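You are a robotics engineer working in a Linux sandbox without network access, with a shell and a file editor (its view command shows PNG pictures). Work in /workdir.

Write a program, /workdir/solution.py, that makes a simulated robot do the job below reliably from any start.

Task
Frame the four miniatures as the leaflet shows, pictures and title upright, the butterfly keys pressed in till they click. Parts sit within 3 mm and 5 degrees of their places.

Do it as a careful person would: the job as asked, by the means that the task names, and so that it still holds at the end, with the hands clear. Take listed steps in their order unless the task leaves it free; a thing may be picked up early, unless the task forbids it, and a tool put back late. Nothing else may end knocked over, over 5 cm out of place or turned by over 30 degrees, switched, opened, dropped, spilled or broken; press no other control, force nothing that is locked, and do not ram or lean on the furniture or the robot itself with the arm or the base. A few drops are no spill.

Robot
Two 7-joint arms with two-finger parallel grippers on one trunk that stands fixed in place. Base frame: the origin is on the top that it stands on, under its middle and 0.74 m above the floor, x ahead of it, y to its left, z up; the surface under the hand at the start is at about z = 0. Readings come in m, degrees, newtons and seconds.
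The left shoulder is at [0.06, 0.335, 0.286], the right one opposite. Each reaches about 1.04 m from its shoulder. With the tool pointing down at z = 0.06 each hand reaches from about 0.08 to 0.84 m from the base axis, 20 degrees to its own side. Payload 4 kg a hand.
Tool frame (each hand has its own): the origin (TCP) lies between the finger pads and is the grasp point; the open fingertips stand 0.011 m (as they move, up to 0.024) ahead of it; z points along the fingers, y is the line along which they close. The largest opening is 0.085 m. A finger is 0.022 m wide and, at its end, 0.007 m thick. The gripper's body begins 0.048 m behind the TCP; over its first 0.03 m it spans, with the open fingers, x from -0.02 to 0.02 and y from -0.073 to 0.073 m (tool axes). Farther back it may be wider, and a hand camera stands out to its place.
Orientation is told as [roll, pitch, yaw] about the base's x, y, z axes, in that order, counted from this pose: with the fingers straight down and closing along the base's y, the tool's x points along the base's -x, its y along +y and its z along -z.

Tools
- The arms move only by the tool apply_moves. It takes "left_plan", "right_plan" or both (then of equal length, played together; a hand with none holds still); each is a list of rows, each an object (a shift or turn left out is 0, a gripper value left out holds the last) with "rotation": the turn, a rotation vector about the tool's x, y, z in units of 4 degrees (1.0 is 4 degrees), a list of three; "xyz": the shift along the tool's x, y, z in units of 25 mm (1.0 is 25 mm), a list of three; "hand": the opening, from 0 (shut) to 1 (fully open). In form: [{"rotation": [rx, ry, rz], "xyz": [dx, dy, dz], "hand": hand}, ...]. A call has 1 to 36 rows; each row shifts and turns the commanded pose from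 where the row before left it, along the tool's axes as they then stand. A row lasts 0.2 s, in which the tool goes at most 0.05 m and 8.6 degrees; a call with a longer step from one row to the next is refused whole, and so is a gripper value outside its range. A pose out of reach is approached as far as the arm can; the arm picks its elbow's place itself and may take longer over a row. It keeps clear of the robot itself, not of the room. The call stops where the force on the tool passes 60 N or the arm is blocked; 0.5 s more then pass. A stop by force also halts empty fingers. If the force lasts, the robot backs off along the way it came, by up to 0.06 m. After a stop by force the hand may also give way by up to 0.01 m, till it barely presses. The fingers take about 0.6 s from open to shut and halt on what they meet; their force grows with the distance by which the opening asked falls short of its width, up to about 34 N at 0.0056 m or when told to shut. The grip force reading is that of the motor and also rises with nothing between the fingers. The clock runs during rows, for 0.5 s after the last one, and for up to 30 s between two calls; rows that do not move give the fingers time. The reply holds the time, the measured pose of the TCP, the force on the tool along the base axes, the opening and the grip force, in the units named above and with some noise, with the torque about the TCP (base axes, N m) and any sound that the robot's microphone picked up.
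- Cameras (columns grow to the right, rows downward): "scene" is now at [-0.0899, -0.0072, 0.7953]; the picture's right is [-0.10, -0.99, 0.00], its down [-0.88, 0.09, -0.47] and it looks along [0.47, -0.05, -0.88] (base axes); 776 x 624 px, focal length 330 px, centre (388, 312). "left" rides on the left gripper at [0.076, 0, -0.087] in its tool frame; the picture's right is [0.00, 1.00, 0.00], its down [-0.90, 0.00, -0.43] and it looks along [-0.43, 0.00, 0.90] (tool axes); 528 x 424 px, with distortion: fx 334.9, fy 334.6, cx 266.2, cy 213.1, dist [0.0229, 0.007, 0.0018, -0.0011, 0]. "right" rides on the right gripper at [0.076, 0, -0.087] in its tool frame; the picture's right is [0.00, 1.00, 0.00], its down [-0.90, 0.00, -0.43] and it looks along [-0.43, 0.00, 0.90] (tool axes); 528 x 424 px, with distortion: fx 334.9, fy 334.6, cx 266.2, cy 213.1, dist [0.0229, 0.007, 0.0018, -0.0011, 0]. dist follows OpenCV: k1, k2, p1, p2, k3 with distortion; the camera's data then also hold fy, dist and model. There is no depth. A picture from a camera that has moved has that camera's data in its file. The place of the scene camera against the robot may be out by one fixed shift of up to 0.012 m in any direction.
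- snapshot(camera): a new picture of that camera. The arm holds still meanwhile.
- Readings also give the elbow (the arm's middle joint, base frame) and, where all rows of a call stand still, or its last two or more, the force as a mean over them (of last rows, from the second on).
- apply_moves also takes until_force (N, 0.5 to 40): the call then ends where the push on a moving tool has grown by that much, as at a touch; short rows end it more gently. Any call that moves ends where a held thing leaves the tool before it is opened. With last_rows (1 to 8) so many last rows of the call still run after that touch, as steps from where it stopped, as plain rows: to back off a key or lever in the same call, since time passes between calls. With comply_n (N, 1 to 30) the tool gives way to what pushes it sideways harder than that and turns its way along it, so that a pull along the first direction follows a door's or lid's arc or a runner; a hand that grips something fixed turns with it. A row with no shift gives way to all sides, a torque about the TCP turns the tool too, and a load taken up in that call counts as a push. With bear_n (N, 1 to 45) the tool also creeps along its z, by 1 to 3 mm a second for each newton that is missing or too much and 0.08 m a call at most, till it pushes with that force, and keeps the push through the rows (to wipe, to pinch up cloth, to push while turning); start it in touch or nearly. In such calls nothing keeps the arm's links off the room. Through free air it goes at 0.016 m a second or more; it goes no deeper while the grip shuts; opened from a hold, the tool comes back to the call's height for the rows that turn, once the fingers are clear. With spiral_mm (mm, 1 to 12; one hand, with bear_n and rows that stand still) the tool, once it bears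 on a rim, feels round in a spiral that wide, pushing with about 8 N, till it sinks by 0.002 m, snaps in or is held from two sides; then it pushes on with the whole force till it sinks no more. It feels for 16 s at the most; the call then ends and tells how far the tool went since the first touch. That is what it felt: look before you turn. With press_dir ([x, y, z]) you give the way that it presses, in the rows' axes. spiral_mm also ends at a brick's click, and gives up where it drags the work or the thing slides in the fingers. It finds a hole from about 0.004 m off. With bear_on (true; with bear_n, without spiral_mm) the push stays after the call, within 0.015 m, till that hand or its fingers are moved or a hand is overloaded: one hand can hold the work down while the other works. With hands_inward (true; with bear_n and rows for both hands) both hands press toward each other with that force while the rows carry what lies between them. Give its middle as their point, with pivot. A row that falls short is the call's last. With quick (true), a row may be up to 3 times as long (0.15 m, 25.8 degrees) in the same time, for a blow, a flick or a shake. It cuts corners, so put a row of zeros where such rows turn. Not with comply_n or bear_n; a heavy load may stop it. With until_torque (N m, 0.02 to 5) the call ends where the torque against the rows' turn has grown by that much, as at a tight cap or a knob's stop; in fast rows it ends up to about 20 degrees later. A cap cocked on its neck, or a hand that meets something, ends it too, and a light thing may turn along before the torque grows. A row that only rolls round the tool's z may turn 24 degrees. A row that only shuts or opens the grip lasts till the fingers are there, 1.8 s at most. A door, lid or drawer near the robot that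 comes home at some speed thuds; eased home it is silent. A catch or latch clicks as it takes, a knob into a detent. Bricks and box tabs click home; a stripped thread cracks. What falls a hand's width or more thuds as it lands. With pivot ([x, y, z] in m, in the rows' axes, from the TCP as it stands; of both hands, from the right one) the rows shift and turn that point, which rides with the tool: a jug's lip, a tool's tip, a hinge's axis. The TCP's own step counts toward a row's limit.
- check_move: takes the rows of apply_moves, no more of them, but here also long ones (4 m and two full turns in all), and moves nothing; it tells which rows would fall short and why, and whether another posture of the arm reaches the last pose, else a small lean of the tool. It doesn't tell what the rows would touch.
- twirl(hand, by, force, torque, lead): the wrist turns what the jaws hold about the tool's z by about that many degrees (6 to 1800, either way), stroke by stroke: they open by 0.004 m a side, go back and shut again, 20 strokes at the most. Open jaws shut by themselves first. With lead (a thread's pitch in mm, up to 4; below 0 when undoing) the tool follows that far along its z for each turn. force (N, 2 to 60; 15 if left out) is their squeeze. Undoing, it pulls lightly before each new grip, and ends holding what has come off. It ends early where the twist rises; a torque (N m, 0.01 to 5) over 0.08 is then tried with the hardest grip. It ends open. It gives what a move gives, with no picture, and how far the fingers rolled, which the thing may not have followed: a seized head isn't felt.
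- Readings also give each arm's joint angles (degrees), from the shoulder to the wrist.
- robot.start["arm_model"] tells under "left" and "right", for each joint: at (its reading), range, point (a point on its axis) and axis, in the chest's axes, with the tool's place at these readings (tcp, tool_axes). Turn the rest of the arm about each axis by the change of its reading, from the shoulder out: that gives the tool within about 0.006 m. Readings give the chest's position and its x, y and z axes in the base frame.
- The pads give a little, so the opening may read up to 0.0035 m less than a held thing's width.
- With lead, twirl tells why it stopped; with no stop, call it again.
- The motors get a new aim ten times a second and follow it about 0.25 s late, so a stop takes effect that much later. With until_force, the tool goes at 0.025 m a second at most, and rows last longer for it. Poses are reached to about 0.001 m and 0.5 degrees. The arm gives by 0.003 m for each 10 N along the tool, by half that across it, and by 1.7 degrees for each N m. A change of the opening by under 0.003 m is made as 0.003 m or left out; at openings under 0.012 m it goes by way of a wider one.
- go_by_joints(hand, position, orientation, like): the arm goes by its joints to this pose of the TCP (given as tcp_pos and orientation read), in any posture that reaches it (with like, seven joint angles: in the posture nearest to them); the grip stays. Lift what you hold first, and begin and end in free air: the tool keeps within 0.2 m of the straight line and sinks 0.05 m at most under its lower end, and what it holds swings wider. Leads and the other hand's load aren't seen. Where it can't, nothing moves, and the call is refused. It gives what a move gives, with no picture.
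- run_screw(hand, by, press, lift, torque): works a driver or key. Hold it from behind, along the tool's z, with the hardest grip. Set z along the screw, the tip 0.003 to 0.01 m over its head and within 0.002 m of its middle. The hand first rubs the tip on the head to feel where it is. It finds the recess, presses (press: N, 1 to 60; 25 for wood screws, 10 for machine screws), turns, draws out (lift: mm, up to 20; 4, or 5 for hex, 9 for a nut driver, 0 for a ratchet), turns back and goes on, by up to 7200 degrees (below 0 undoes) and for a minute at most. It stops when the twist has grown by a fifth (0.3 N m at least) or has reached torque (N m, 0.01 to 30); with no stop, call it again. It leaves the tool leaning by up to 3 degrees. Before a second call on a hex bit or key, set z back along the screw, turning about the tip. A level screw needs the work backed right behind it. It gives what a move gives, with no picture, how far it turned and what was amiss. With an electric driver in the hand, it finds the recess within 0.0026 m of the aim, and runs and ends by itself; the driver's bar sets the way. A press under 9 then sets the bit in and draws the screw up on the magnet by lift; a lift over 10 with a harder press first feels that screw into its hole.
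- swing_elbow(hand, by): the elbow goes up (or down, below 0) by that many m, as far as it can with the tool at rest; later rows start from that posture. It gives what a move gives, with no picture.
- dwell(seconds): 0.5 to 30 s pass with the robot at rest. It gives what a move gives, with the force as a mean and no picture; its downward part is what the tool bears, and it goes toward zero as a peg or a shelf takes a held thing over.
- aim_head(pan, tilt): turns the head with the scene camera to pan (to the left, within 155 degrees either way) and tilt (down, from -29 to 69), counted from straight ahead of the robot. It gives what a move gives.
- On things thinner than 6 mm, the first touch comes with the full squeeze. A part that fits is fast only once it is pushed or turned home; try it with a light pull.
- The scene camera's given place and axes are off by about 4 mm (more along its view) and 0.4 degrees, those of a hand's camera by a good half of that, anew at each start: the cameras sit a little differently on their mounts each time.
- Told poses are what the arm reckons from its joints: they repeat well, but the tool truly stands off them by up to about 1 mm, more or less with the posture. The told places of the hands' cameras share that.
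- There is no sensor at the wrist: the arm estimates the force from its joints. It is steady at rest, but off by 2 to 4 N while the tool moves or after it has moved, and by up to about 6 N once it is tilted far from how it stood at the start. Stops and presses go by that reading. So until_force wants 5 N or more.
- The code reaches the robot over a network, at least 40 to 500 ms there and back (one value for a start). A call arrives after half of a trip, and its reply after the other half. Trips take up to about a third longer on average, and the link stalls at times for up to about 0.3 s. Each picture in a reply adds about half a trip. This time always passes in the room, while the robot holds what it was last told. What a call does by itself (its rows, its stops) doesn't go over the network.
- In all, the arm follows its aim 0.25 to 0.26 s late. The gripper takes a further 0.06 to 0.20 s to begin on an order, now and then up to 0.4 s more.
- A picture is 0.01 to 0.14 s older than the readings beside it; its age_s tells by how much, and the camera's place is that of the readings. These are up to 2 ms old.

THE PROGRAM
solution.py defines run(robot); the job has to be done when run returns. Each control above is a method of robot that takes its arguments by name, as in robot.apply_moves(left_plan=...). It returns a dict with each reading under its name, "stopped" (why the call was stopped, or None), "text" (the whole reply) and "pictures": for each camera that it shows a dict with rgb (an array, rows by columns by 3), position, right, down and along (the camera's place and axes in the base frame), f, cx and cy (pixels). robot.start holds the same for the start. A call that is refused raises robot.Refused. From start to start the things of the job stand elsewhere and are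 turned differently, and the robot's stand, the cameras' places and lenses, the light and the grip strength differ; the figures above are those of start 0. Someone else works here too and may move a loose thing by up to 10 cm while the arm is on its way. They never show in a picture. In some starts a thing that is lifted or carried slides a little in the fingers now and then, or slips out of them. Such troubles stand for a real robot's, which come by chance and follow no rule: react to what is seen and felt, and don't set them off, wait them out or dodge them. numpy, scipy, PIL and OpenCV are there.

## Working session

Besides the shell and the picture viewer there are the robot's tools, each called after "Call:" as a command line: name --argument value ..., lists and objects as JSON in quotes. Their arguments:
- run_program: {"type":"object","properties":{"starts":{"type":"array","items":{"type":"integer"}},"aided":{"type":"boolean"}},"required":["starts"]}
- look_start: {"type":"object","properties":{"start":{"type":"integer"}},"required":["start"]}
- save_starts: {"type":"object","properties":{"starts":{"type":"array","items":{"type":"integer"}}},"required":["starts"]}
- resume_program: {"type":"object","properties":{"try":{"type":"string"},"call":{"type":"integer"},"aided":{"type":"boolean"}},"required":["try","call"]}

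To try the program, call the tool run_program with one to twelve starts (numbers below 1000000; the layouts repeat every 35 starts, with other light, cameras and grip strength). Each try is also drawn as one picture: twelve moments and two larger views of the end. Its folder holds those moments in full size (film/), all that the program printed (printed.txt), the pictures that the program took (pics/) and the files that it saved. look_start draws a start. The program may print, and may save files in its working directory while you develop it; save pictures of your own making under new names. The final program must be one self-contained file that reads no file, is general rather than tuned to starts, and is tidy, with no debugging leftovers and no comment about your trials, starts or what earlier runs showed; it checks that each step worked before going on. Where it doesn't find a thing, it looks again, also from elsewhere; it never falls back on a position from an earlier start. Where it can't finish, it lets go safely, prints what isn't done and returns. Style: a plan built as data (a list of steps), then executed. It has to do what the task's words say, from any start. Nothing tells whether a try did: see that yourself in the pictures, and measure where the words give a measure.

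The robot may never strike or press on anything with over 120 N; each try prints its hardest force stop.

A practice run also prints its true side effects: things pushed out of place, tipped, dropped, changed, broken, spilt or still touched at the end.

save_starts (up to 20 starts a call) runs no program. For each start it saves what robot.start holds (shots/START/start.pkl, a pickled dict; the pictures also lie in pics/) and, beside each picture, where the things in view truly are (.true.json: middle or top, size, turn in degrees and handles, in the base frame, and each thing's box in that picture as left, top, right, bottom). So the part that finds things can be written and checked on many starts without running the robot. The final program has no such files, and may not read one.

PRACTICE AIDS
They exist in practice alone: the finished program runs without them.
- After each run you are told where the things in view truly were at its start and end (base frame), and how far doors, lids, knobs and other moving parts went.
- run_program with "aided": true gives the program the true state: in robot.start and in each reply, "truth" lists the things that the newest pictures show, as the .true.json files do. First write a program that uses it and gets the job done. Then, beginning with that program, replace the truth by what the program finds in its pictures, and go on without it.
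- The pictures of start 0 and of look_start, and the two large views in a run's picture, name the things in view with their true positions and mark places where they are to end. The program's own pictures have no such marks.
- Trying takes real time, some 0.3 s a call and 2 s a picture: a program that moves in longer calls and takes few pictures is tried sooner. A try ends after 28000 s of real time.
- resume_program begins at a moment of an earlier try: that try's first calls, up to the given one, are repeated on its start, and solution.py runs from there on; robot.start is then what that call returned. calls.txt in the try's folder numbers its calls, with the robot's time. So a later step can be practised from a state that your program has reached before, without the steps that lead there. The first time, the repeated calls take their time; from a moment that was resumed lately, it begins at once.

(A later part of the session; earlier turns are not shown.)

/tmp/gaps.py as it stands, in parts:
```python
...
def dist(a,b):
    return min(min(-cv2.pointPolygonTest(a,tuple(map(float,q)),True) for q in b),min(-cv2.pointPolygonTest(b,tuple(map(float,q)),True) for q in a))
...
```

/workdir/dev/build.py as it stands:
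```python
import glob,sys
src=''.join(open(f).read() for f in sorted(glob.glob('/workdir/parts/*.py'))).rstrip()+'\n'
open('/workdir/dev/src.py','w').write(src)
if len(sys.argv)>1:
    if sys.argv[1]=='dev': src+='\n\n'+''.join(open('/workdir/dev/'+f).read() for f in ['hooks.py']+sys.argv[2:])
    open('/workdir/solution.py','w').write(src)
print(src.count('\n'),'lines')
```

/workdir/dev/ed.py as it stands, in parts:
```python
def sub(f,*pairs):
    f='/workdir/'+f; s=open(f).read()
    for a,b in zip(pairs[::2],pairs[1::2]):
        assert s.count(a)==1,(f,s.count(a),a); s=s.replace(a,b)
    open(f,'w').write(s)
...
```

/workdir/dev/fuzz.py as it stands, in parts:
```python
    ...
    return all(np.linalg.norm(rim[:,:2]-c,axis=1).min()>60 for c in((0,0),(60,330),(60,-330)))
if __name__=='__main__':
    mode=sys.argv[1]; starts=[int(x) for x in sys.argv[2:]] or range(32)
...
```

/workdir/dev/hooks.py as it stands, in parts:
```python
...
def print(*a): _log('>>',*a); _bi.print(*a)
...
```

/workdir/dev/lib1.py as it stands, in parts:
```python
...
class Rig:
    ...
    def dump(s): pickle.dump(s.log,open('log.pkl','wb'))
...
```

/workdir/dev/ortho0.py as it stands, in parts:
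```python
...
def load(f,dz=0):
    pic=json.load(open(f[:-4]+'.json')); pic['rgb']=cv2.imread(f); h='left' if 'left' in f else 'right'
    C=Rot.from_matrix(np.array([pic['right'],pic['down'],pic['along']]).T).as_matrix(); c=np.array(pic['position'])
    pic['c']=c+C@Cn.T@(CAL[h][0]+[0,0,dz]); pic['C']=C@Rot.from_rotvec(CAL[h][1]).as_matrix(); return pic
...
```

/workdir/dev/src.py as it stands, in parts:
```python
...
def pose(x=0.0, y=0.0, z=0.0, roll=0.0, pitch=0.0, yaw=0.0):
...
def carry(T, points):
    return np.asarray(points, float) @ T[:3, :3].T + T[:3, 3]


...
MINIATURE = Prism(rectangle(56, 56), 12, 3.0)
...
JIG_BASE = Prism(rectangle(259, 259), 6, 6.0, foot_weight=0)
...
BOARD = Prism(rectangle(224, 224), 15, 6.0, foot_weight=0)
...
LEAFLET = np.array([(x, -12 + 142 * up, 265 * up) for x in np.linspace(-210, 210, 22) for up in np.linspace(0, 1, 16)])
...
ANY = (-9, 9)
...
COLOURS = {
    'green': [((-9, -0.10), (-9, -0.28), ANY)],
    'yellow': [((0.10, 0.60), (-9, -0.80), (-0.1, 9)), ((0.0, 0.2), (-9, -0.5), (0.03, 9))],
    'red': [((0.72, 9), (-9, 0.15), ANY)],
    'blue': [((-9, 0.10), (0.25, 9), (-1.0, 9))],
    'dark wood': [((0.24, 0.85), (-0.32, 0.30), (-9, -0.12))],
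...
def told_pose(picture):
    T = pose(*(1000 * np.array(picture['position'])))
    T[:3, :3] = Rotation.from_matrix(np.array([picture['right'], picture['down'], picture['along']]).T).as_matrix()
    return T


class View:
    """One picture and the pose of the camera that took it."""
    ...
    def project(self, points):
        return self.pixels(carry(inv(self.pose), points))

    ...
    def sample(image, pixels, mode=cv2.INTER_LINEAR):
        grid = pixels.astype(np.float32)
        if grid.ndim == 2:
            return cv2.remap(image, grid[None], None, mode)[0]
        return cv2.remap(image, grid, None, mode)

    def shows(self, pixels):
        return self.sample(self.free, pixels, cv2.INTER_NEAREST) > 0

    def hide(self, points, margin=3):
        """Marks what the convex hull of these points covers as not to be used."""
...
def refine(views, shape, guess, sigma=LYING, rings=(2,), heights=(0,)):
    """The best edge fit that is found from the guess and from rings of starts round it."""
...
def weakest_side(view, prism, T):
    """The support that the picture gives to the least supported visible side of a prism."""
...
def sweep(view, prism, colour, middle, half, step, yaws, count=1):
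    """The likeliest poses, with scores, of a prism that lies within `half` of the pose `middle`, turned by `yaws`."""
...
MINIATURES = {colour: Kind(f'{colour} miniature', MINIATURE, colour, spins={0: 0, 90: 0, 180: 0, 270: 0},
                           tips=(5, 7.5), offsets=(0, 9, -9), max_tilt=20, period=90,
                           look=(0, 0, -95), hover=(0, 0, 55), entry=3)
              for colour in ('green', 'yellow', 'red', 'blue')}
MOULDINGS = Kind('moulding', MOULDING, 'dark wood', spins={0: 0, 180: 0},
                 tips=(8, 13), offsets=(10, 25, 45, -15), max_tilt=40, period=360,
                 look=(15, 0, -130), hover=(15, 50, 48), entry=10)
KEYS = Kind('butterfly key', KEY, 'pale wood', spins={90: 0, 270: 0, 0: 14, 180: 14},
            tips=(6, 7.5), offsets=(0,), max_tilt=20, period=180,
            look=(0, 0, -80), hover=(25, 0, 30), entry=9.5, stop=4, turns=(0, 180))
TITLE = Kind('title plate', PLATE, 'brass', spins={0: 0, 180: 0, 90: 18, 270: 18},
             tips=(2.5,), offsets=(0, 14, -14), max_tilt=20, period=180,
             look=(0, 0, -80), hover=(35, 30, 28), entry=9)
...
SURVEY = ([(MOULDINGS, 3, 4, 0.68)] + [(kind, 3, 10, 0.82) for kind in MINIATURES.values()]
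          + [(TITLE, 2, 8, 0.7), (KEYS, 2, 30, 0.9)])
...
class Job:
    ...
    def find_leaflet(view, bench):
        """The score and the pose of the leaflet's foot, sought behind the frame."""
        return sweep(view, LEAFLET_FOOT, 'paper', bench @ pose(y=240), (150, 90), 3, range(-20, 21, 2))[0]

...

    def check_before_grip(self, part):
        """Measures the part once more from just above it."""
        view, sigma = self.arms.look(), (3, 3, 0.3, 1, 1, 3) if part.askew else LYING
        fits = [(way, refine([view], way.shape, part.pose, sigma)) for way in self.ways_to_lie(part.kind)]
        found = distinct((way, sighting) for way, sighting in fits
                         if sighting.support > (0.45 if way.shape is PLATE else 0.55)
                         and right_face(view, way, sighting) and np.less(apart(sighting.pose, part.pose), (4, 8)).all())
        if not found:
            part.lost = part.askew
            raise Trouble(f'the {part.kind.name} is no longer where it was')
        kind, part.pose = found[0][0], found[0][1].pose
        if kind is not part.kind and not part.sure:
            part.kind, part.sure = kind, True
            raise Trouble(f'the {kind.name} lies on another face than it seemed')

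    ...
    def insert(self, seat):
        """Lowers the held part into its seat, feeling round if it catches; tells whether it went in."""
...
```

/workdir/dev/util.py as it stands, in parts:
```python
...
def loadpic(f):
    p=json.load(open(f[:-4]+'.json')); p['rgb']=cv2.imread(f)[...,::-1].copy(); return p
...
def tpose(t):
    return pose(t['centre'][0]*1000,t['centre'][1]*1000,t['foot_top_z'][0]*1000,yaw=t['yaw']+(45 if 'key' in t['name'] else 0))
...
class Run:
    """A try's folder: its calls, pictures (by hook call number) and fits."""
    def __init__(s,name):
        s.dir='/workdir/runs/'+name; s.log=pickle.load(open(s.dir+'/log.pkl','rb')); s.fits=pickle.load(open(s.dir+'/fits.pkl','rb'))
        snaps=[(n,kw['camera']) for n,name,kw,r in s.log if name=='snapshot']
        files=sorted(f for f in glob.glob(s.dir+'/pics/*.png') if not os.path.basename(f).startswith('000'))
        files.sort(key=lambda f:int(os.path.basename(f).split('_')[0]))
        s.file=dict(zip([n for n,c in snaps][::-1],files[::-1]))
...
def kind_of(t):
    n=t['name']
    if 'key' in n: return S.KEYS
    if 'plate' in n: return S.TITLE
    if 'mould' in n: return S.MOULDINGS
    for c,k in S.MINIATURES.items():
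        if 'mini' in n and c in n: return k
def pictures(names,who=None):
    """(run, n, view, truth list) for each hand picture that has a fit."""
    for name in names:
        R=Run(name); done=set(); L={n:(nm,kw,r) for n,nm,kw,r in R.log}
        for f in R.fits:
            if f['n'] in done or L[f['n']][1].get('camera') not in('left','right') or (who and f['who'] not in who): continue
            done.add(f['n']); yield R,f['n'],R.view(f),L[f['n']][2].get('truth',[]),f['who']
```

View /tmp/m.png

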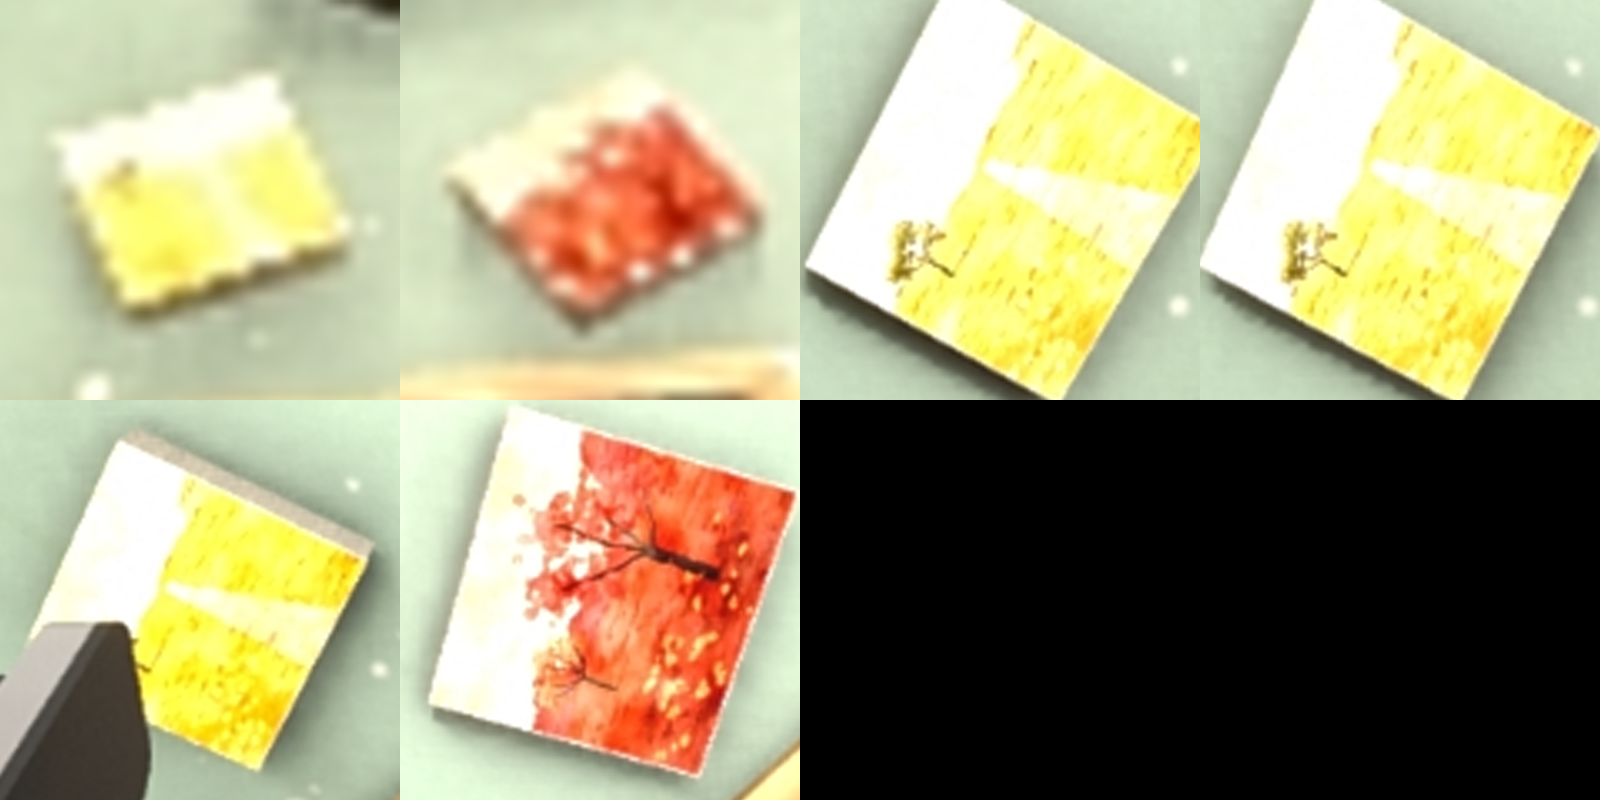

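```bash
cd /workdir && ls dev /tmp/*.py; ls shots | sort -n | tr '\n' ' '; ls runs | tr '\n' ' '; df -h /workdir | tail -1
```

```text
/tmp/a.py
/tmp/al.py
/tmp/b.py
/tmp/ba.py
/tmp/c.py
/tmp/cbg.py
/tmp/col.py
/tmp/col2.py
/tmp/col3.py
/tmp/d1.py
/tmp/d2.py
/tmp/d3.py
/tmp/d4.py
/tmp/dir.py
/tmp/dir2.py
/tmp/e.py
/tmp/e1.py
/tmp/e2.py
/tmp/e3.py
/tmp/e4.py
/tmp/e5.py
/tmp/e6.py
/tmp/e7.py
/tmp/e8.py
/tmp/e9.py
/tmp/ex.py
/tmp/ff.py
/tmp/gaps.py
/tmp/h4.py
/tmp/held.py
/tmp/held2.py
/tmp/held3.py
/tmp/held5.py
/tmp/lay.py
/tmp/letters.py
/tmp/lf.py
/tmp/long.py
/tmp/o.py
/tmp/ov.py
/tmp/p1.py
/tmp/pl.py
/tmp/pl2.py
/tmp/route.py
/tmp/side.py
/tmp/sits.py
/tmp/sits2.py
/tmp/sits3.py
/tmp/slips.py
/tmp/spot_test.py
/tmp/spots.py
/tmp/story.py
/tmp/t.py
/tmp/t1.py
/tmp/t2.py
/tmp/t3.py
/tmp/t4.py
/tmp/t5.py
/tmp/t6.py
/tmp/t7.py
/tmp/t8.py
/tmp/track.py
/tmp/tri.py
/tmp/v.py
/tmp/wall.py
/tmp/y.py

dev:
build.py
ed.py
final_v1.py
fuzz.py
hooks.py
kin0.py
lib0.py
lib1.py
mont.py
ortho0.py
parts_v1
res007.py
show.sh
smoke.py
src.py
util.py
x_mould.py
x_roll.py
x_survey.py
0 1 2 3 4 5 6 7 8 9 10 11 12 13 14 15 16 17 18 19 20 21 22 23 24 25 26 27 28 29 30 31 002_start1 003_start0 004_start0 005_start0 006_start13 007_start0 008_start0 008_start1 008_start4 009_start0 010_start1 010_start2 010_start3 010_start4 010_start5 010_start6 010_start7 010_start8 011_start1 011_start10 011_start11 011_start12 011_start3 011_start4 011_start6 011_start9 012_start0 012_start11 012_start13 012_start14 012_start15 012_start16 012_start17 012_start18 012_start19 012_start2 012_start5 012_start7 013_start11 013_start13 013_start14 013_start15 013_start16 013_start17 013_start18 013_start19 014_start11 014_start13 014_start14 014_start15 014_start16 014_start17 014_start18 014_start19 015_start11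 015_start13 015_start14 015_start15 015_start16 015_start17 015_start18 015_start19 016_start16 016_start17 016_start19 016_start3 016_start8 016_start9 017_start16 017_start18 017_start19 017_start3 017_start8 017_start9 018_start17 018_start46 018_start47 018_start50 018_start8 018_start9 019_start70 019_start71 019_start72 019_start73 019_start74 019_start75 019_start76 019_start77 019_start78 019_start79 019_start80 019_start81 020_start107 020_start108 020_start73 020_start80 020_start82 020_start83 020_start84 020_start85 020_start86 020_start87 020_start88 020_start89 021_start105 021_start106 021_start109 021_start110 021_start111 021_start112 021_start113 021_start114 021_start115 021_start116 021_start73 021_start88 022_start109 022_start117 022_start118 022_start119 022_start120 022_start121 022_start122 022_start123 023_start20 023_start21 023_start22 023_start23 023_start24 023_start25 023_start26 023_start27 023_start28 023_start29 023_start30 023_start31 025_start13 025_start16 025_start20 025_start21 025_start26 025_start31 025_start56 025_start91 026_start126 026_start161 026_start21 026_start55 026_start56 026_start57 026_start58 026_start59 026_start60 026_start65 026_start66 026_start91 /dev/vda        252G  7.2G   75G   9% /
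```

Call:
save_starts --starts '[700,701,702,703,704,705,706,707,708,709,710,711,712,713,714,715,716,717,718,719]'

```text
shots/700: start.pkl, pics/000_scene.true.json, pics/000_right.true.json, pics/000_left.true.json
shots/701: start.pkl, pics/000_scene.true.json, pics/000_right.true.json, pics/000_left.true.json
shots/702: start.pkl, pics/000_scene.true.json, pics/000_right.true.json, pics/000_left.true.json
shots/703: start.pkl, pics/000_scene.true.json, pics/000_right.true.json, pics/000_left.true.json
shots/704: start.pkl, pics/000_scene.true.json, pics/000_right.true.json, pics/000_left.true.json
shots/705: start.pkl, pics/000_scene.true.json, pics/000_right.true.json, pics/000_left.true.json
shots/706: start.pkl, pics/000_scene.true.json, pics/000_right.true.json, pics/000_left.true.json
shots/707: start.pkl, pics/000_scene.true.json, pics/000_right.true.json, pics/000_left.true.json
shots/708: start.pkl, pics/000_scene.true.json, pics/000_right.true.json, pics/000_left.true.json
shots/709: start.pkl, pics/000_scene.true.json, pics/000_right.true.json, pics/000_left.true.json
shots/710: start.pkl, pics/000_scene.true.json, pics/000_right.true.json, pics/000_left.true.json
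shots/711: start.pkl, pics/000_scene.true.json, pics/000_right.true.json, pics/000_left.true.json
shots/712: start.pkl, pics/000_scene.true.json, pics/000_right.true.json, pics/000_left.true.json
shots/713: start.pkl, pics/000_scene.true.json, pics/000_right.true.json, pics/000_left.true.json
shots/714: start.pkl, pics/000_scene.true.json, pics/000_right.true.json, pics/000_left.true.json
shots/715: start.pkl, pics/000_scene.true.json, pics/000_right.true.json, pics/000_left.true.json
shots/716: start.pkl, pics/000_scene.true.json, pics/000_right.true.json, pics/000_left.true.json
shots/717: start.pkl, pics/000_scene.true.json, pics/000_right.true.json, pics/000_left.true.json
shots/718: start.pkl, pics/000_scene.true.json, pics/000_right.true.json, pics/000_left.true.json
shots/719: start.pkl, pics/000_scene.true.json, pics/000_right.true.json, pics/000_left.true.json
```

Call:
save_starts --starts '[720,721,722,723,724,725,726,727,728,729,730,731,735,736,737,738,739,740,741,742]'

```text
shots/720: start.pkl, pics/000_scene.true.json, pics/000_right.true.json, pics/000_left.true.json
shots/721: start.pkl, pics/000_scene.true.json, pics/000_right.true.json, pics/000_left.true.json
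shots/722: start.pkl, pics/000_scene.true.json, pics/000_right.true.json, pics/000_left.true.json
shots/723: start.pkl, pics/000_scene.true.json, pics/000_right.true.json, pics/000_left.true.json
shots/724: start.pkl, pics/000_scene.true.json, pics/000_right.true.json, pics/000_left.true.json
shots/725: start.pkl, pics/000_scene.true.json, pics/000_right.true.json, pics/000_left.true.json
shots/726: start.pkl, pics/000_scene.true.json, pics/000_right.true.json, pics/000_left.true.json
shots/727: start.pkl, pics/000_scene.true.json, pics/000_right.true.json, pics/000_left.true.json
shots/728: start.pkl, pics/000_scene.true.json, pics/000_right.true.json, pics/000_left.true.json
shots/729: start.pkl, pics/000_scene.true.json, pics/000_right.true.json, pics/000_left.true.json
shots/730: start.pkl, pics/000_scene.true.json, pics/000_right.true.json, pics/000_left.true.json
shots/731: start.pkl, pics/000_scene.true.json, pics/000_right.true.json, pics/000_left.true.json
shots/735: start.pkl, pics/000_scene.true.json, pics/000_right.true.json, pics/000_left.true.json
shots/736: start.pkl, pics/000_scene.true.json, pics/000_right.true.json, pics/000_left.true.json
shots/737: start.pkl, pics/000_scene.true.json, pics/000_right.true.json, pics/000_left.true.json
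shots/738: start.pkl, pics/000_scene.true.json, pics/000_right.true.json, pics/000_left.true.json
shots/739: start.pkl, pics/000_scene.true.json, pics/000_right.true.json, pics/000_left.true.json
shots/740: start.pkl, pics/000_scene.true.json, pics/000_right.true.json, pics/000_left.true.json
shots/741: start.pkl, pics/000_scene.true.json, pics/000_right.true.json, pics/000_left.true.json
shots/742: start.pkl, pics/000_scene.true.json, pics/000_right.true.json, pics/000_left.true.json
```

```bash
cd /workdir && cat /tmp/col3.py | head -60; python3 - <<'E'
import json
d=json.load(open('/workdir/shots/700/pics/000_scene.true.json')); print(d.keys()); print(d['things'][0])
E
ls runs/026_start126/pics | grep true | head -3
```

```text
import sys; sys.path.insert(0,'/workdir/dev')
from util import *
rows=pickle.load(open('/tmp/col.pkl','rb'))
def share(t,c):
    t=t.astype(np.float32)
    return np.clip(np.max([np.minimum(t-lo,hi-t).min(-1) for lo,hi in np.swapaxes(COLOURS[c],1,2)],axis=0)/0.08+0.5,0,1).mean()
K={k.name:k.colour for k in [*MINIATURES.values(),KEYS,TITLE,MOULDINGS]}
def rep(names=K):
  for n in names:
    c=K[n]; R=[r for r in rows if r[2]==n]; v=np.array([share(r[3],c) for r in R])
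    print(n,len(R),np.percentile(v,(0,1,5,50)).round(2),[(R[i][0],R[i][1][:3],np.median(R[i][3].astype(float),0).round(2).tolist()) for i in np.argsort(v)[:5]])
rep()
dict_keys(['time_s', 'things'])
{'name': 'green miniature painting', 'centre': [0.5, 0.204, 0.006], 'size': [0.056, 0.056, 0.012], 'yaw': 154.0, 'tilt': 0, 'foot_top_z': [0.0, 0.012], 'box': [294, 235, 322, 258]}
```

```bash
cd /workdir && cat > /tmp/col4.py <<'E'
import sys; sys.path.insert(0,'/workdir/dev')
from util import *
from multiprocessing import Pool
def take(tag,v,things,rows):
    for t in things:
        k=kind_of(t)
        if k is None or t['tilt']>3: continue
        T=tpose(t)
        if abs(t['foot_top_z'][1]-t['foot_top_z'][0]-k.shape.height/1000)>0.0025 and k is not MOULDINGS: continue
        if k is MOULDINGS: continue
        f=refine([v],k.shape,T,(6,6,0.05,0.02,0.02,5),(3,6))
        if f.support<0.6 or f.seen<0.9 or weakest_side(v,k.shape,f.pose)<0.4: continue
        px=v.project(carry(f.pose,k.shape.face[::3])); px=px[v.shows(px)]
        rows.append((tag,k.name,v.sample(v.tones,px).astype(np.float16),v.sample(v.image,px).astype(np.uint8)))
def shot(s):
    rows=[]
    for c in ('scene','left','right'):
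        f=f'/workdir/shots/{s}/pics/000_{c}.png'; p=loadpic(f)
        take((s,c),View(p,told_pose(p)),json.load(open(f[:-4]+'.true.json'))['things'],rows)
    return rows
def run(name):
    rows=[]
    try:
        for R,n,v,tr,who in pictures([name],('lying','sits','check_before_grip','inspect')):
            if n<190: take((name,n),v,[t for t in tr if 'mini' in t['name']],rows)
    except Exception as e: print(name,repr(e))
    return rows
if __name__=='__main__':
    cv2.setNumThreads(1)
    with Pool(2) as P:
        rows=sum(P.map(shot,sorted(os.listdir('/workdir/shots'))),[])
        rows+=sum(P.map(run,[r for r in sorted(os.listdir('/workdir/runs')) if r[:3] in('021','022','025','026')]),[])
    pickle.dump(rows,open('/tmp/col4.pkl','wb')); print(len(rows))
E
time OMP_NUM_THREADS=1 python3 /tmp/col4.py
```

```text
1994
real	2m36.651s
user	3m45.631s
sys	0m3.908s
```

```bash
cd /workdir && cat > /tmp/col5.py <<'E'
import sys; sys.path.insert(0,'/workdir/dev')
from util import *
rows=pickle.load(open('/tmp/col4.pkl','rb'))
def share(t,c):
    t=t.astype(np.float32)
    return np.clip(np.max([np.minimum(t-lo,hi-t).min(-1) for lo,hi in np.swapaxes(COLOURS[c],1,2)],axis=0)/0.08+0.5,0,1).mean()
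K={k.name:k.colour for k in [*MINIATURES.values(),KEYS,TITLE]}
def rep(names=K):
  for n in names:
    c=K[n]; R=[r for r in rows if r[1]==n]; v=np.array([share(r[2],c) for r in R])
    print(n,len(R),np.percentile(v,(0,1,5,50)).round(2),[(R[i][0],round(v[i],2)) for i in np.argsort(v)[:5]])
    if 'mini' in n:
        for o in MINIATURES:
            if o!=c:
                w=np.array([share(r[2],o) for r in R]); print('      as',o,np.percentile(w,(50,95,100)).round(2),R[w.argmax()][0],'least margin %.2f'%(v-w).min(),R[(v-w).argmin()][0])
if __name__=='__main__':
    rep()
    COLOURS['yellow']=[((0.10, 0.60), (-9, -0.80), (-0.1, 9)), ((0.0, 0.2), (-9, -0.2), (0.05, 9))]
    COLOURS['red']=[((0.72, 9), (-9, 0.15), ANY),((0.5,9),(-0.5,0.15),(-0.5,9))]
    print(); rep([k.name for k in MINIATURES.values()])
E
python3 /tmp/col5.py
```

```text
green miniature 368 [0.35 0.52 0.61 0.66] [(('28', 'scene'), np.float64(0.35)), (('703', 'scene'), np.float64(0.39)), (('705', 'scene'), np.float64(0.49)), (('021_start115', 180), np.float64(0.52)), (('710', 'scene'), np.float64(0.53))]
      as yellow [0. 0. 0.] ('0', 'scene') least margin 0.35 ('28', 'scene')
      as red [0. 0. 0.] ('0', 'scene') least margin 0.35 ('28', 'scene')
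      as blue [0.01 0.04 0.06] ('025_start20', 65) least margin 0.35 ('28', 'scene')
yellow miniature 363 [0.32 0.33 0.41 0.54] [(('026_start126', 85), np.float64(0.32)), (('025_start20', 152), np.float64(0.32)), (('026_start65', 83), np.float64(0.32)), (('026_start126', 87), np.float64(0.32)), (('713', 'scene'), np.float64(0.33))]
      as green [0. 0. 0.] ('0', 'right') least margin 0.32 ('026_start126', 85)
      as red [0. 0. 0.] ('0', 'right') least margin 0.32 ('026_start126', 85)
      as blue [0. 0. 0.] ('0', 'right') least margin 0.32 ('026_start126', 85)
red miniature 371 [0.45 0.56 0.61 0.69] [(('026_start126', 81), np.float64(0.45)), (('026_start126', 83), np.float64(0.55)), (('14', 'scene'), np.float64(0.55)), (('025_start13', 154), np.float64(0.55)), (('737', 'scene'), np.float64(0.56))]
      as green [0. 0. 0.] ('1', 'scene') least margin 0.45 ('026_start126', 81)
      as yellow [0. 0. 0.] ('1', 'scene') least margin 0.45 ('026_start126', 81)
      as blue [0. 0. 0.] ('1', 'scene') least margin 0.45 ('026_start126', 81)
blue miniature 378 [0.56 0.68 0.75 0.86] [(('14', 'scene'), np.float64(0.56)), (('026_start126', 75), np.float64(0.63)), (('025_start26', 77), np.float64(0.67)), (('026_start21', 78), np.float64(0.68)), (('026_start126', 103), np.float64(0.68))]
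      as green [0. 0. 0.] ('0', 'scene') least margin 0.56 ('14', 'scene')
      as yellow [0. 0. 0.] ('0', 'scene') least margin 0.56 ('14', 'scene')
      as red [0. 0. 0.] ('0', 'scene') least margin 0.56 ('14', 'scene')
butterfly key 391 [0.16 0.28 0.99 1.  ] [(('14', 'scene'), np.float64(0.16)), (('31', 'scene'), np.float64(0.2)), (('705', 'scene'), np.float64(0.21)), (('713', 'scene'), np.float64(0.26)), (('14', 'scene'), np.float64(0.28))]
title plate 123 [0.81 0.84 0.93 0.98] [(('10', 'scene'), np.float64(0.81)), (('711', 'scene'), np.float64(0.82)), (('707', 'scene'), np.float64(0.89)), (('14', 'scene'), np.float64(0.9)), (('725', 'scene'), np.float64(0.9))]

green miniature 368 [0.35 0.52 0.61 0.66] [(('28', 'scene'), np.float64(0.35)), (('703', 'scene'), np.float64(0.39)), (('705', 'scene'), np.float64(0.49)), (('021_start115', 180), np.float64(0.52)), (('710', 'scene'), np.float64(0.53))]
      as yellow [0. 0. 0.] ('021_start110', 23) least margin 0.35 ('28', 'scene')
      as red [0. 0. 0.] ('28', 'scene') least margin 0.35 ('28', 'scene')
      as blue [0.01 0.04 0.06] ('025_start20', 65) least margin 0.35 ('28', 'scene')
yellow miniature 363 [0.35 0.39 0.47 0.6 ] [(('713', 'scene'), np.float64(0.35)), (('711', 'scene'), np.float64(0.38)), (('707', 'scene'), np.float64(0.39)), (('21', 'scene'), np.float64(0.39)), (('700', 'scene'), np.float64(0.4))]
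      as green [0. 0. 0.] ('0', 'right') least margin 0.35 ('713', 'scene')
      as red [0. 0. 0.] ('0', 'right') least margin 0.35 ('713', 'scene')
      as blue [0. 0. 0.] ('0', 'right') least margin 0.35 ('713', 'scene')
red miniature 371 [0.56 0.65 0.71 0.74] [(('026_start126', 81), np.float64(0.56)), (('025_start13', 154), np.float64(0.61)), (('021_start106', 142), np.float64(0.64)), (('025_start21', 175), np.float64(0.65)), (('026_start21', 163), np.float64(0.66))]
      as green [0. 0. 0.] ('1', 'scene') least margin 0.56 ('026_start126', 81)
      as yellow [0.   0.   0.04] ('025_start26', 62) least margin 0.56 ('026_start126', 81)
      as blue [0. 0. 0.] ('1', 'scene') least margin 0.56 ('026_start126', 81)
blue miniature 378 [0.56 0.68 0.75 0.86] [(('14', 'scene'), np.float64(0.56)), (('026_start126', 75), np.float64(0.63)), (('025_start26', 77), np.float64(0.67)), (('026_start21', 78), np.float64(0.68)), (('026_start126', 103), np.float64(0.68))]
      as green [0. 0. 0.] ('0', 'scene') least margin 0.56 ('14', 'scene')
      as yellow [0. 0. 0.] ('0', 'scene') least margin 0.56 ('14', 'scene')
      as red [0. 0. 0.] ('0', 'scene') least margin 0.56 ('14', 'scene')
```

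```bash
cd /workdir && cat dev/ed.py && cat > /tmp/surv.py <<'E'
import sys; sys.path.insert(0,'/workdir/dev')
from util import *
from multiprocessing import Pool
def one(job):
    tag,f,things=job
    p=loadpic(f); v=View(p,told_pose(p))
    back=[t for t in things if 'back' in t['name']]
    if not back: return []
    bench=refine([v],BOARD,pose(*np.multiply(back[0]['centre'][:2],1000),0,yaw=back[0]['yaw']),rings=(5,10)).pose
    v.hide(carry(bench,JIG_BASE.corners),1)
    lf=Job.find_leaflet(v,bench)[1]; v.hide(carry(lf,LEAFLET),1)
    out=[]
    for kind,step,turn,least in SURVEY:
        if kind.shape is not MINIATURE: continue
        tr=[t for t in things if kind_of(t) is kind and t['centre'][2]<0.012]
        res=sweep(v,kind.shape,kind.colour,bench@pose(y=25),(500,340),step,range(0,kind.period,turn),2)
        true=[s for s,T in res if any(math.dist(T[:2,3],np.multiply(t['centre'][:2],1000))<25 for t in tr)]
        false=[(s,T[:2,3].round()) for s,T in res if not any(math.dist(T[:2,3],np.multiply(t['centre'][:2],1000))<25 for t in tr)]
        out.append((tag,kind.name,bool(tr),true[0] if true else 0,false[0]))
    return out
jobs=[]
for name in sorted(os.listdir('/workdir/runs')):
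    if name[:3] in('019','020','021','022','025','026'):
        R=Run(name); L={n:(nm,kw,r) for n,nm,kw,r in R.log}
        n=[n for n in R.file if L[n][1].get('camera')=='scene'][::-1][1]
        jobs.append((name,R.file[n],L[n][2]['truth']))
for s in sorted(os.listdir('/workdir/shots')):
    f=f'/workdir/shots/{s}/pics/000_scene.png'; jobs.append((s,f,json.load(open(f[:-4]+'.true.json'))['things']))
cv2.setNumThreads(1)
with Pool(2) as P: rows=sum(P.map(one,jobs),[])
for k in MINIATURES.values():
    R=[r for r in rows if r[1]==k.name]
    print(k.name,'true',[(r[0],round(r[3],2)) for r in sorted([r for r in R if r[2] and '_' in r[0]],key=lambda r:r[3])[:5]])
    print('    shots',[(r[0],round(r[3],2)) for r in sorted([r for r in R if r[2] and '_' not in r[0]],key=lambda r:r[3])[:8]])
    print('    false',[(r[0],round(r[4][0],2),r[4][1].tolist()) for r in sorted(R,key=lambda r:-r[4][0])[:5]])
E
python3 - <<'E'
import sys; sys.path.insert(0,'/workdir/dev')
from ed import sub
sub('b_shapes',"((0.0, 0.2), (-9, -0.5), (0.03, 9))],","((0.0, 0.25), (-9, -0.2), (0.03, 9))],",
 "'red': [((0.72, 9), (-9, 0.15), ANY)],","'red': [((0.72, 9), (-9, 0.15), ANY), ((0.55, 9), (-0.45, 0.15), (-0.4, 9))],")
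E
python3 dev/build.py; time OMP_NUM_THREADS=1 python3 /tmp/surv.py; python3 /tmp/col5.py | head -18 | cut -c1-200
```

```text
def sub(f,*pairs):
    f='/workdir/'+f; s=open(f).read()
    for a,b in zip(pairs[::2],pairs[1::2]):
        assert s.count(a)==1,(f,s.count(a),a); s=s.replace(a,b)
    open(f,'w').write(s)
def cut(f,a,b,new):
    f='/workdir/'+f; s=open(f).read(); assert s.count(a)==1,(f,a,s.count(a)); i=s.index(a); j=s.index(b,i+1) if b else len(s)
    open(f,'w').write(s[:i]+new+s[j:])
1755 lines
green miniature true [('026_start126', 1.0), ('026_start21', 1.03), ('025_start21', 1.04), ('026_start91', 1.09), ('025_start91', 1.1)]
    shots [('28', 0), ('720', 0.77), ('20', 0.79), ('717', 0.92), ('702', 0.93), ('703', 0.96), ('31', 0.96), ('718', 0.96)]
    false [('28', 1.0, [531.0, -8.0]), ('025_start21', 0.0, [-78.0, -320.0]), ('025_start56', 0.0, [-82.0, -332.0]), ('025_start91', 0.0, [-93.0, -306.0]), ('026_start126', 0.0, [-81.0, -315.0])]
yellow miniature true [('026_start126', 0.65), ('026_start161', 0.96), ('026_start21', 0.96), ('025_start21', 0.97), ('025_start56', 1.02)]
    shots [('28', 0), ('13', 0.95), ('707', 0.95), ('20', 0.97), ('21', 0.97), ('14', 0.98), ('716', 0.98), ('724', 0.99)]
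    false [('28', 1.03, [511.0, -299.0]), ('025_start21', 0.0, [-78.0, -320.0]), ('025_start56', 0.0, [-82.0, -332.0]), ('025_start91', 0.0, [-93.0, -306.0]), ('026_start126', 0.0, [-81.0, -315.0])]
red miniature true [('026_start126', 0.73), ('026_start56', 1.06), ('025_start56', 1.07), ('025_start21', 1.09), ('026_start21', 1.1)]
    shots [('28', 0), ('30', 0), ('724', 0), ('730', 0.26), ('17', 1.04), ('712', 1.05), ('20', 1.05), ('6', 1.06)]
    false [('28', 1.07, [679.0, -387.0]), ('5', 0.38, [212.0, -396.0]), ('705', 0.34, [227.0, -397.0]), ('18', 0.32, [206.0, 397.0]), ('719', 0.31, [582.0, -383.0])]
blue miniature true [('026_start126', 1.08), ('026_start161', 1.15), ('025_start21', 1.2), ('026_start91', 1.21), ('026_start21', 1.21)]
    shots [('28', 0), ('714', 1.04), ('723', 1.04), ('700', 1.05), ('725', 1.06), ('716', 1.08), ('711', 1.08), ('715', 1.08)]
    false [('28', 1.25, [302.0, 329.0]), ('025_start21', 0.91, [67.0, 2.0]), ('026_start21', 0.91, [67.0, 2.0]), ('704', 0.91, [67.0, 6.0]), ('25', 0.86, [66.0, 5.0])]
green miniature 368 [0.35 0.52 0.61 0.66] [(('28', 'scene'), np.float64(0.35)), (('703', 'scene'), np.float64(0.39)), (('705', 'scene'), np.float64(0.49)), (('021_start115', 180), np.float64(0.52)), (
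      as yellow [0. 0. 0.] ('0', 'scene') least margin 0.35 ('28', 'scene')
      as red [0. 0. 0.] ('0', 'scene') least margin 0.35 ('28', 'scene')
      as blue [0.01 0.04 0.06] ('025_start20', 65) least margin 0.35 ('28', 'scene')
yellow miniature 363 [0.32 0.33 0.41 0.54] [(('026_start126', 85), np.float64(0.32)), (('025_start20', 152), np.float64(0.32)), (('026_start65', 83), np.float64(0.32)), (('026_start126', 87), np.float
      as green [0. 0. 0.] ('0', 'right') least margin 0.32 ('026_start126', 85)
      as red [0. 0. 0.] ('0', 'right') least margin 0.32 ('026_start126', 85)
      as blue [0. 0. 0.] ('0', 'right') least margin 0.32 ('026_start126', 85)
red miniature 371 [0.45 0.56 0.61 0.69] [(('026_start126', 81), np.float64(0.45)), (('026_start126', 83), np.float64(0.55)), (('14', 'scene'), np.float64(0.55)), (('025_start13', 154), np.float64(0.55
      as green [0. 0. 0.] ('1', 'scene') least margin 0.45 ('026_start126', 81)
      as yellow [0. 0. 0.] ('1', 'scene') least margin 0.45 ('026_start126', 81)
      as blue [0. 0. 0.] ('1', 'scene') least margin 0.45 ('026_start126', 81)
blue miniature 378 [0.56 0.68 0.75 0.86] [(('14', 'scene'), np.float64(0.56)), (('026_start126', 75), np.float64(0.63)), (('025_start26', 77), np.float64(0.67)), (('026_start21', 78), np.float64(0.68)
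      as green [0. 0. 0.] ('0', 'scene') least margin 0.56 ('14', 'scene')
      as yellow [0. 0. 0.] ('0', 'scene') least margin 0.56 ('14', 'scene')
      as red [0. 0. 0.] ('0', 'scene') least margin 0.56 ('14', 'scene')
butterfly key 391 [0.16 0.28 0.99 1.  ] [(('14', 'scene'), np.float64(0.16)), (('31', 'scene'), np.float64(0.2)), (('705', 'scene'), np.float64(0.21)), (('713', 'scene'), np.float64(0.26)), (('14', 's
title plate 123 [0.81 0.84 0.93 0.98] [(('10', 'scene'), np.float64(0.81)), (('711', 'scene'), np.float64(0.82)), (('707', 'scene'), np.float64(0.89)), (('14', 'scene'), np.float64(0.9)), (('725', 'scTraceback (most recent call last):
  File "<stdin>", line 3, in <module>
  File "/workdir/dev/ed.py", line 2, in sub
    f='/workdir/'+f; s=open(f).read()
                       ~~~~^^^
FileNotFoundError: [Errno 2] No such file or directory: '/workdir/b_shapes'

real	1m0.830s
user	1m30.253s
sys	0m1.467s
```

```bash
cd /workdir && python3 - <<'E'
import sys; sys.path.insert(0,'/workdir/dev')
from ed import sub
sub('parts/b_shapes.py',"((0.0, 0.2), (-9, -0.5), (0.03, 9))],","((0.0, 0.25), (-9, -0.2), (0.03, 9))],",
 "'red': [((0.72, 9), (-9, 0.15), ANY)],","'red': [((0.72, 9), (-9, 0.15), ANY), ((0.55, 9), (-0.45, 0.15), (-0.4, 9))],")
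import json
for t in json.load(open('/workdir/shots/28/pics/000_scene.true.json'))['things']: print(t['name'],t['centre'],t['yaw'],t['foot_top_z'])
E
python3 dev/build.py; time OMP_NUM_THREADS=1 python3 /tmp/surv.py; python3 /tmp/col5.py | head -18 | cut -c1-200
```

```text
green miniature painting [0.51, 0.006, 0.006] -8.0 [0.0, 0.012]
yellow miniature painting [0.491, -0.282, 0.006] 33.0 [0.0, 0.012]
red miniature painting [0.655, -0.368, 0.006] 3.0 [0.0, 0.012]
blue miniature painting [0.28, 0.342, 0.006] -70.0 [0.0, 0.012]
pinned moulding [0.27, -0.467, 0.016] 12.0 [0.0, 0.031]
moulding [0.358, 0.215, 0.011] 4.0 [0.0, 0.022]
moulding [0.328, -0.36, 0.011] -3.0 [0.0, 0.022]
moulding [0.463, 0.298, 0.011] -7.0 [0.0, 0.022]
title plate [0.531, -0.184, 0.005] 73.0 [0.0, 0.009]
butterfly key [0.369, -0.238, 0.007] 161.0 [0.0, 0.013]
butterfly key [0.292, 0.091, 0.007] 16.0 [0.0, 0.013]
butterfly key [0.182, 0.161, 0.007] 122.0 [0.0, 0.013]
butterfly key [0.502, 0.157, 0.007] 42.0 [0.0, 0.013]
leaflet [0.669, -0.07, 0.133] -90.0 [0.0, 0.265]
frame back [0.345, -0.07, 0.015] -90.0 [0.006, 0.024]
shut pencil case [0.365, 0.485, 0.017] -82.0 [0.0, 0.033]
1755 lines
green miniature true [('026_start126', 1.0), ('026_start21', 1.03), ('025_start21', 1.04), ('026_start91', 1.09), ('025_start91', 1.1)]
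    shots [('28', 0), ('720', 0.77), ('20', 0.79), ('717', 0.92), ('702', 0.93), ('703', 0.96), ('31', 0.96), ('718', 0.96)]
    false [('28', 1.0, [531.0, -8.0]), ('025_start21', 0.0, [-78.0, -320.0]), ('025_start56', 0.0, [-82.0, -332.0]), ('025_start91', 0.0, [-93.0, -306.0]), ('026_start126', 0.0, [-81.0, -315.0])]
yellow miniature true [('026_start126', 0.93), ('026_start21', 1.05), ('025_start21', 1.06), ('026_start161', 1.08), ('025_start56', 1.14)]
    shots [('28', 0), ('13', 1.06), ('21', 1.06), ('707', 1.08), ('704', 1.1), ('721', 1.1), ('716', 1.11), ('14', 1.11)]
    false [('28', 1.14, [511.0, -299.0]), ('026_start126', 0.36, [633.0, 188.0]), ('724', 0.29, [405.0, -589.0]), ('721', 0.24, [631.0, 149.0]), ('18', 0.23, [196.0, -167.0])]
red miniature true [('026_start126', 0.85), ('026_start56', 1.14), ('025_start56', 1.14), ('025_start21', 1.16), ('026_start21', 1.17)]
    shots [('28', 0), ('30', 0), ('724', 0.32), ('730', 0.37), ('712', 1.09), ('17', 1.1), ('12', 1.1), ('20', 1.1)]
    false [('28', 1.13, [679.0, -387.0]), ('5', 0.38, [212.0, -396.0]), ('705', 0.34, [227.0, -397.0]), ('18', 0.32, [206.0, 397.0]), ('719', 0.31, [582.0, -383.0])]
blue miniature true [('026_start126', 1.08), ('026_start161', 1.15), ('025_start21', 1.2), ('026_start91', 1.21), ('026_start21', 1.21)]
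    shots [('28', 0), ('714', 1.04), ('723', 1.04), ('700', 1.05), ('725', 1.06), ('716', 1.08), ('711', 1.08), ('715', 1.08)]
    false [('28', 1.25, [302.0, 329.0]), ('025_start21', 0.91, [67.0, 2.0]), ('026_start21', 0.91, [67.0, 2.0]), ('704', 0.91, [67.0, 6.0]), ('25', 0.86, [66.0, 5.0])]
green miniature 368 [0.35 0.52 0.61 0.66] [(('28', 'scene'), np.float64(0.35)), (('703', 'scene'), np.float64(0.39)), (('705', 'scene'), np.float64(0.49)), (('021_start115', 180), np.float64(0.52)), (
      as yellow [0. 0. 0.] ('021_start110', 23) least margin 0.35 ('28', 'scene')
      as red [0. 0. 0.] ('0', 'scene') least margin 0.35 ('28', 'scene')
      as blue [0.01 0.04 0.06] ('025_start20', 65) least margin 0.35 ('28', 'scene')
yellow miniature 363 [0.46 0.5  0.57 0.67] [(('713', 'scene'), np.float64(0.46)), (('21', 'scene'), np.float64(0.48)), (('026_start65', 83), np.float64(0.48)), (('700', 'scene'), np.float64(0.49)), ((
      as green [0. 0. 0.] ('0', 'right') least margin 0.46 ('713', 'scene')
      as red [0. 0. 0.] ('0', 'right') least margin 0.46 ('713', 'scene')
      as blue [0. 0. 0.] ('0', 'right') least margin 0.46 ('713', 'scene')
red miniature 371 [0.48 0.63 0.67 0.72] [(('026_start126', 81), np.float64(0.48)), (('026_start126', 83), np.float64(0.58)), (('025_start13', 154), np.float64(0.59)), (('14', 'scene'), np.float64(0.62
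      as green [0. 0. 0.] ('1', 'scene') least margin 0.48 ('026_start126', 81)
      as yellow [0.   0.01 0.06] ('025_start26', 62) least margin 0.48 ('026_start126', 81)
      as blue [0. 0. 0.] ('1', 'scene') least margin 0.48 ('026_start126', 81)
blue miniature 378 [0.56 0.68 0.75 0.86] [(('14', 'scene'), np.float64(0.56)), (('026_start126', 75), np.float64(0.63)), (('025_start26', 77), np.float64(0.67)), (('026_start21', 78), np.float64(0.68)
      as green [0. 0. 0.] ('0', 'scene') least margin 0.56 ('14', 'scene')
      as yellow [0. 0. 0.] ('0', 'scene') least margin 0.56 ('14', 'scene')
      as red [0. 0. 0.] ('0', 'scene') least margin 0.56 ('14', 'scene')
butterfly key 391 [0.16 0.28 0.99 1.  ] [(('14', 'scene'), np.float64(0.16)), (('31', 'scene'), np.float64(0.2)), (('705', 'scene'), np.float64(0.21)), (('713', 'scene'), np.float64(0.26)), (('14', 's
title plate 123 [0.81 0.84 0.93 0.98] [(('10', 'scene'), np.float64(0.81)), (('711', 'scene'), np.float64(0.82)), (('707', 'scene'), np.float64(0.89)), (('14', 'scene'), np.float64(0.9)), (('725', 'sc
real	1m1.113s
user	1m30.787s
sys	0m1.351s
```

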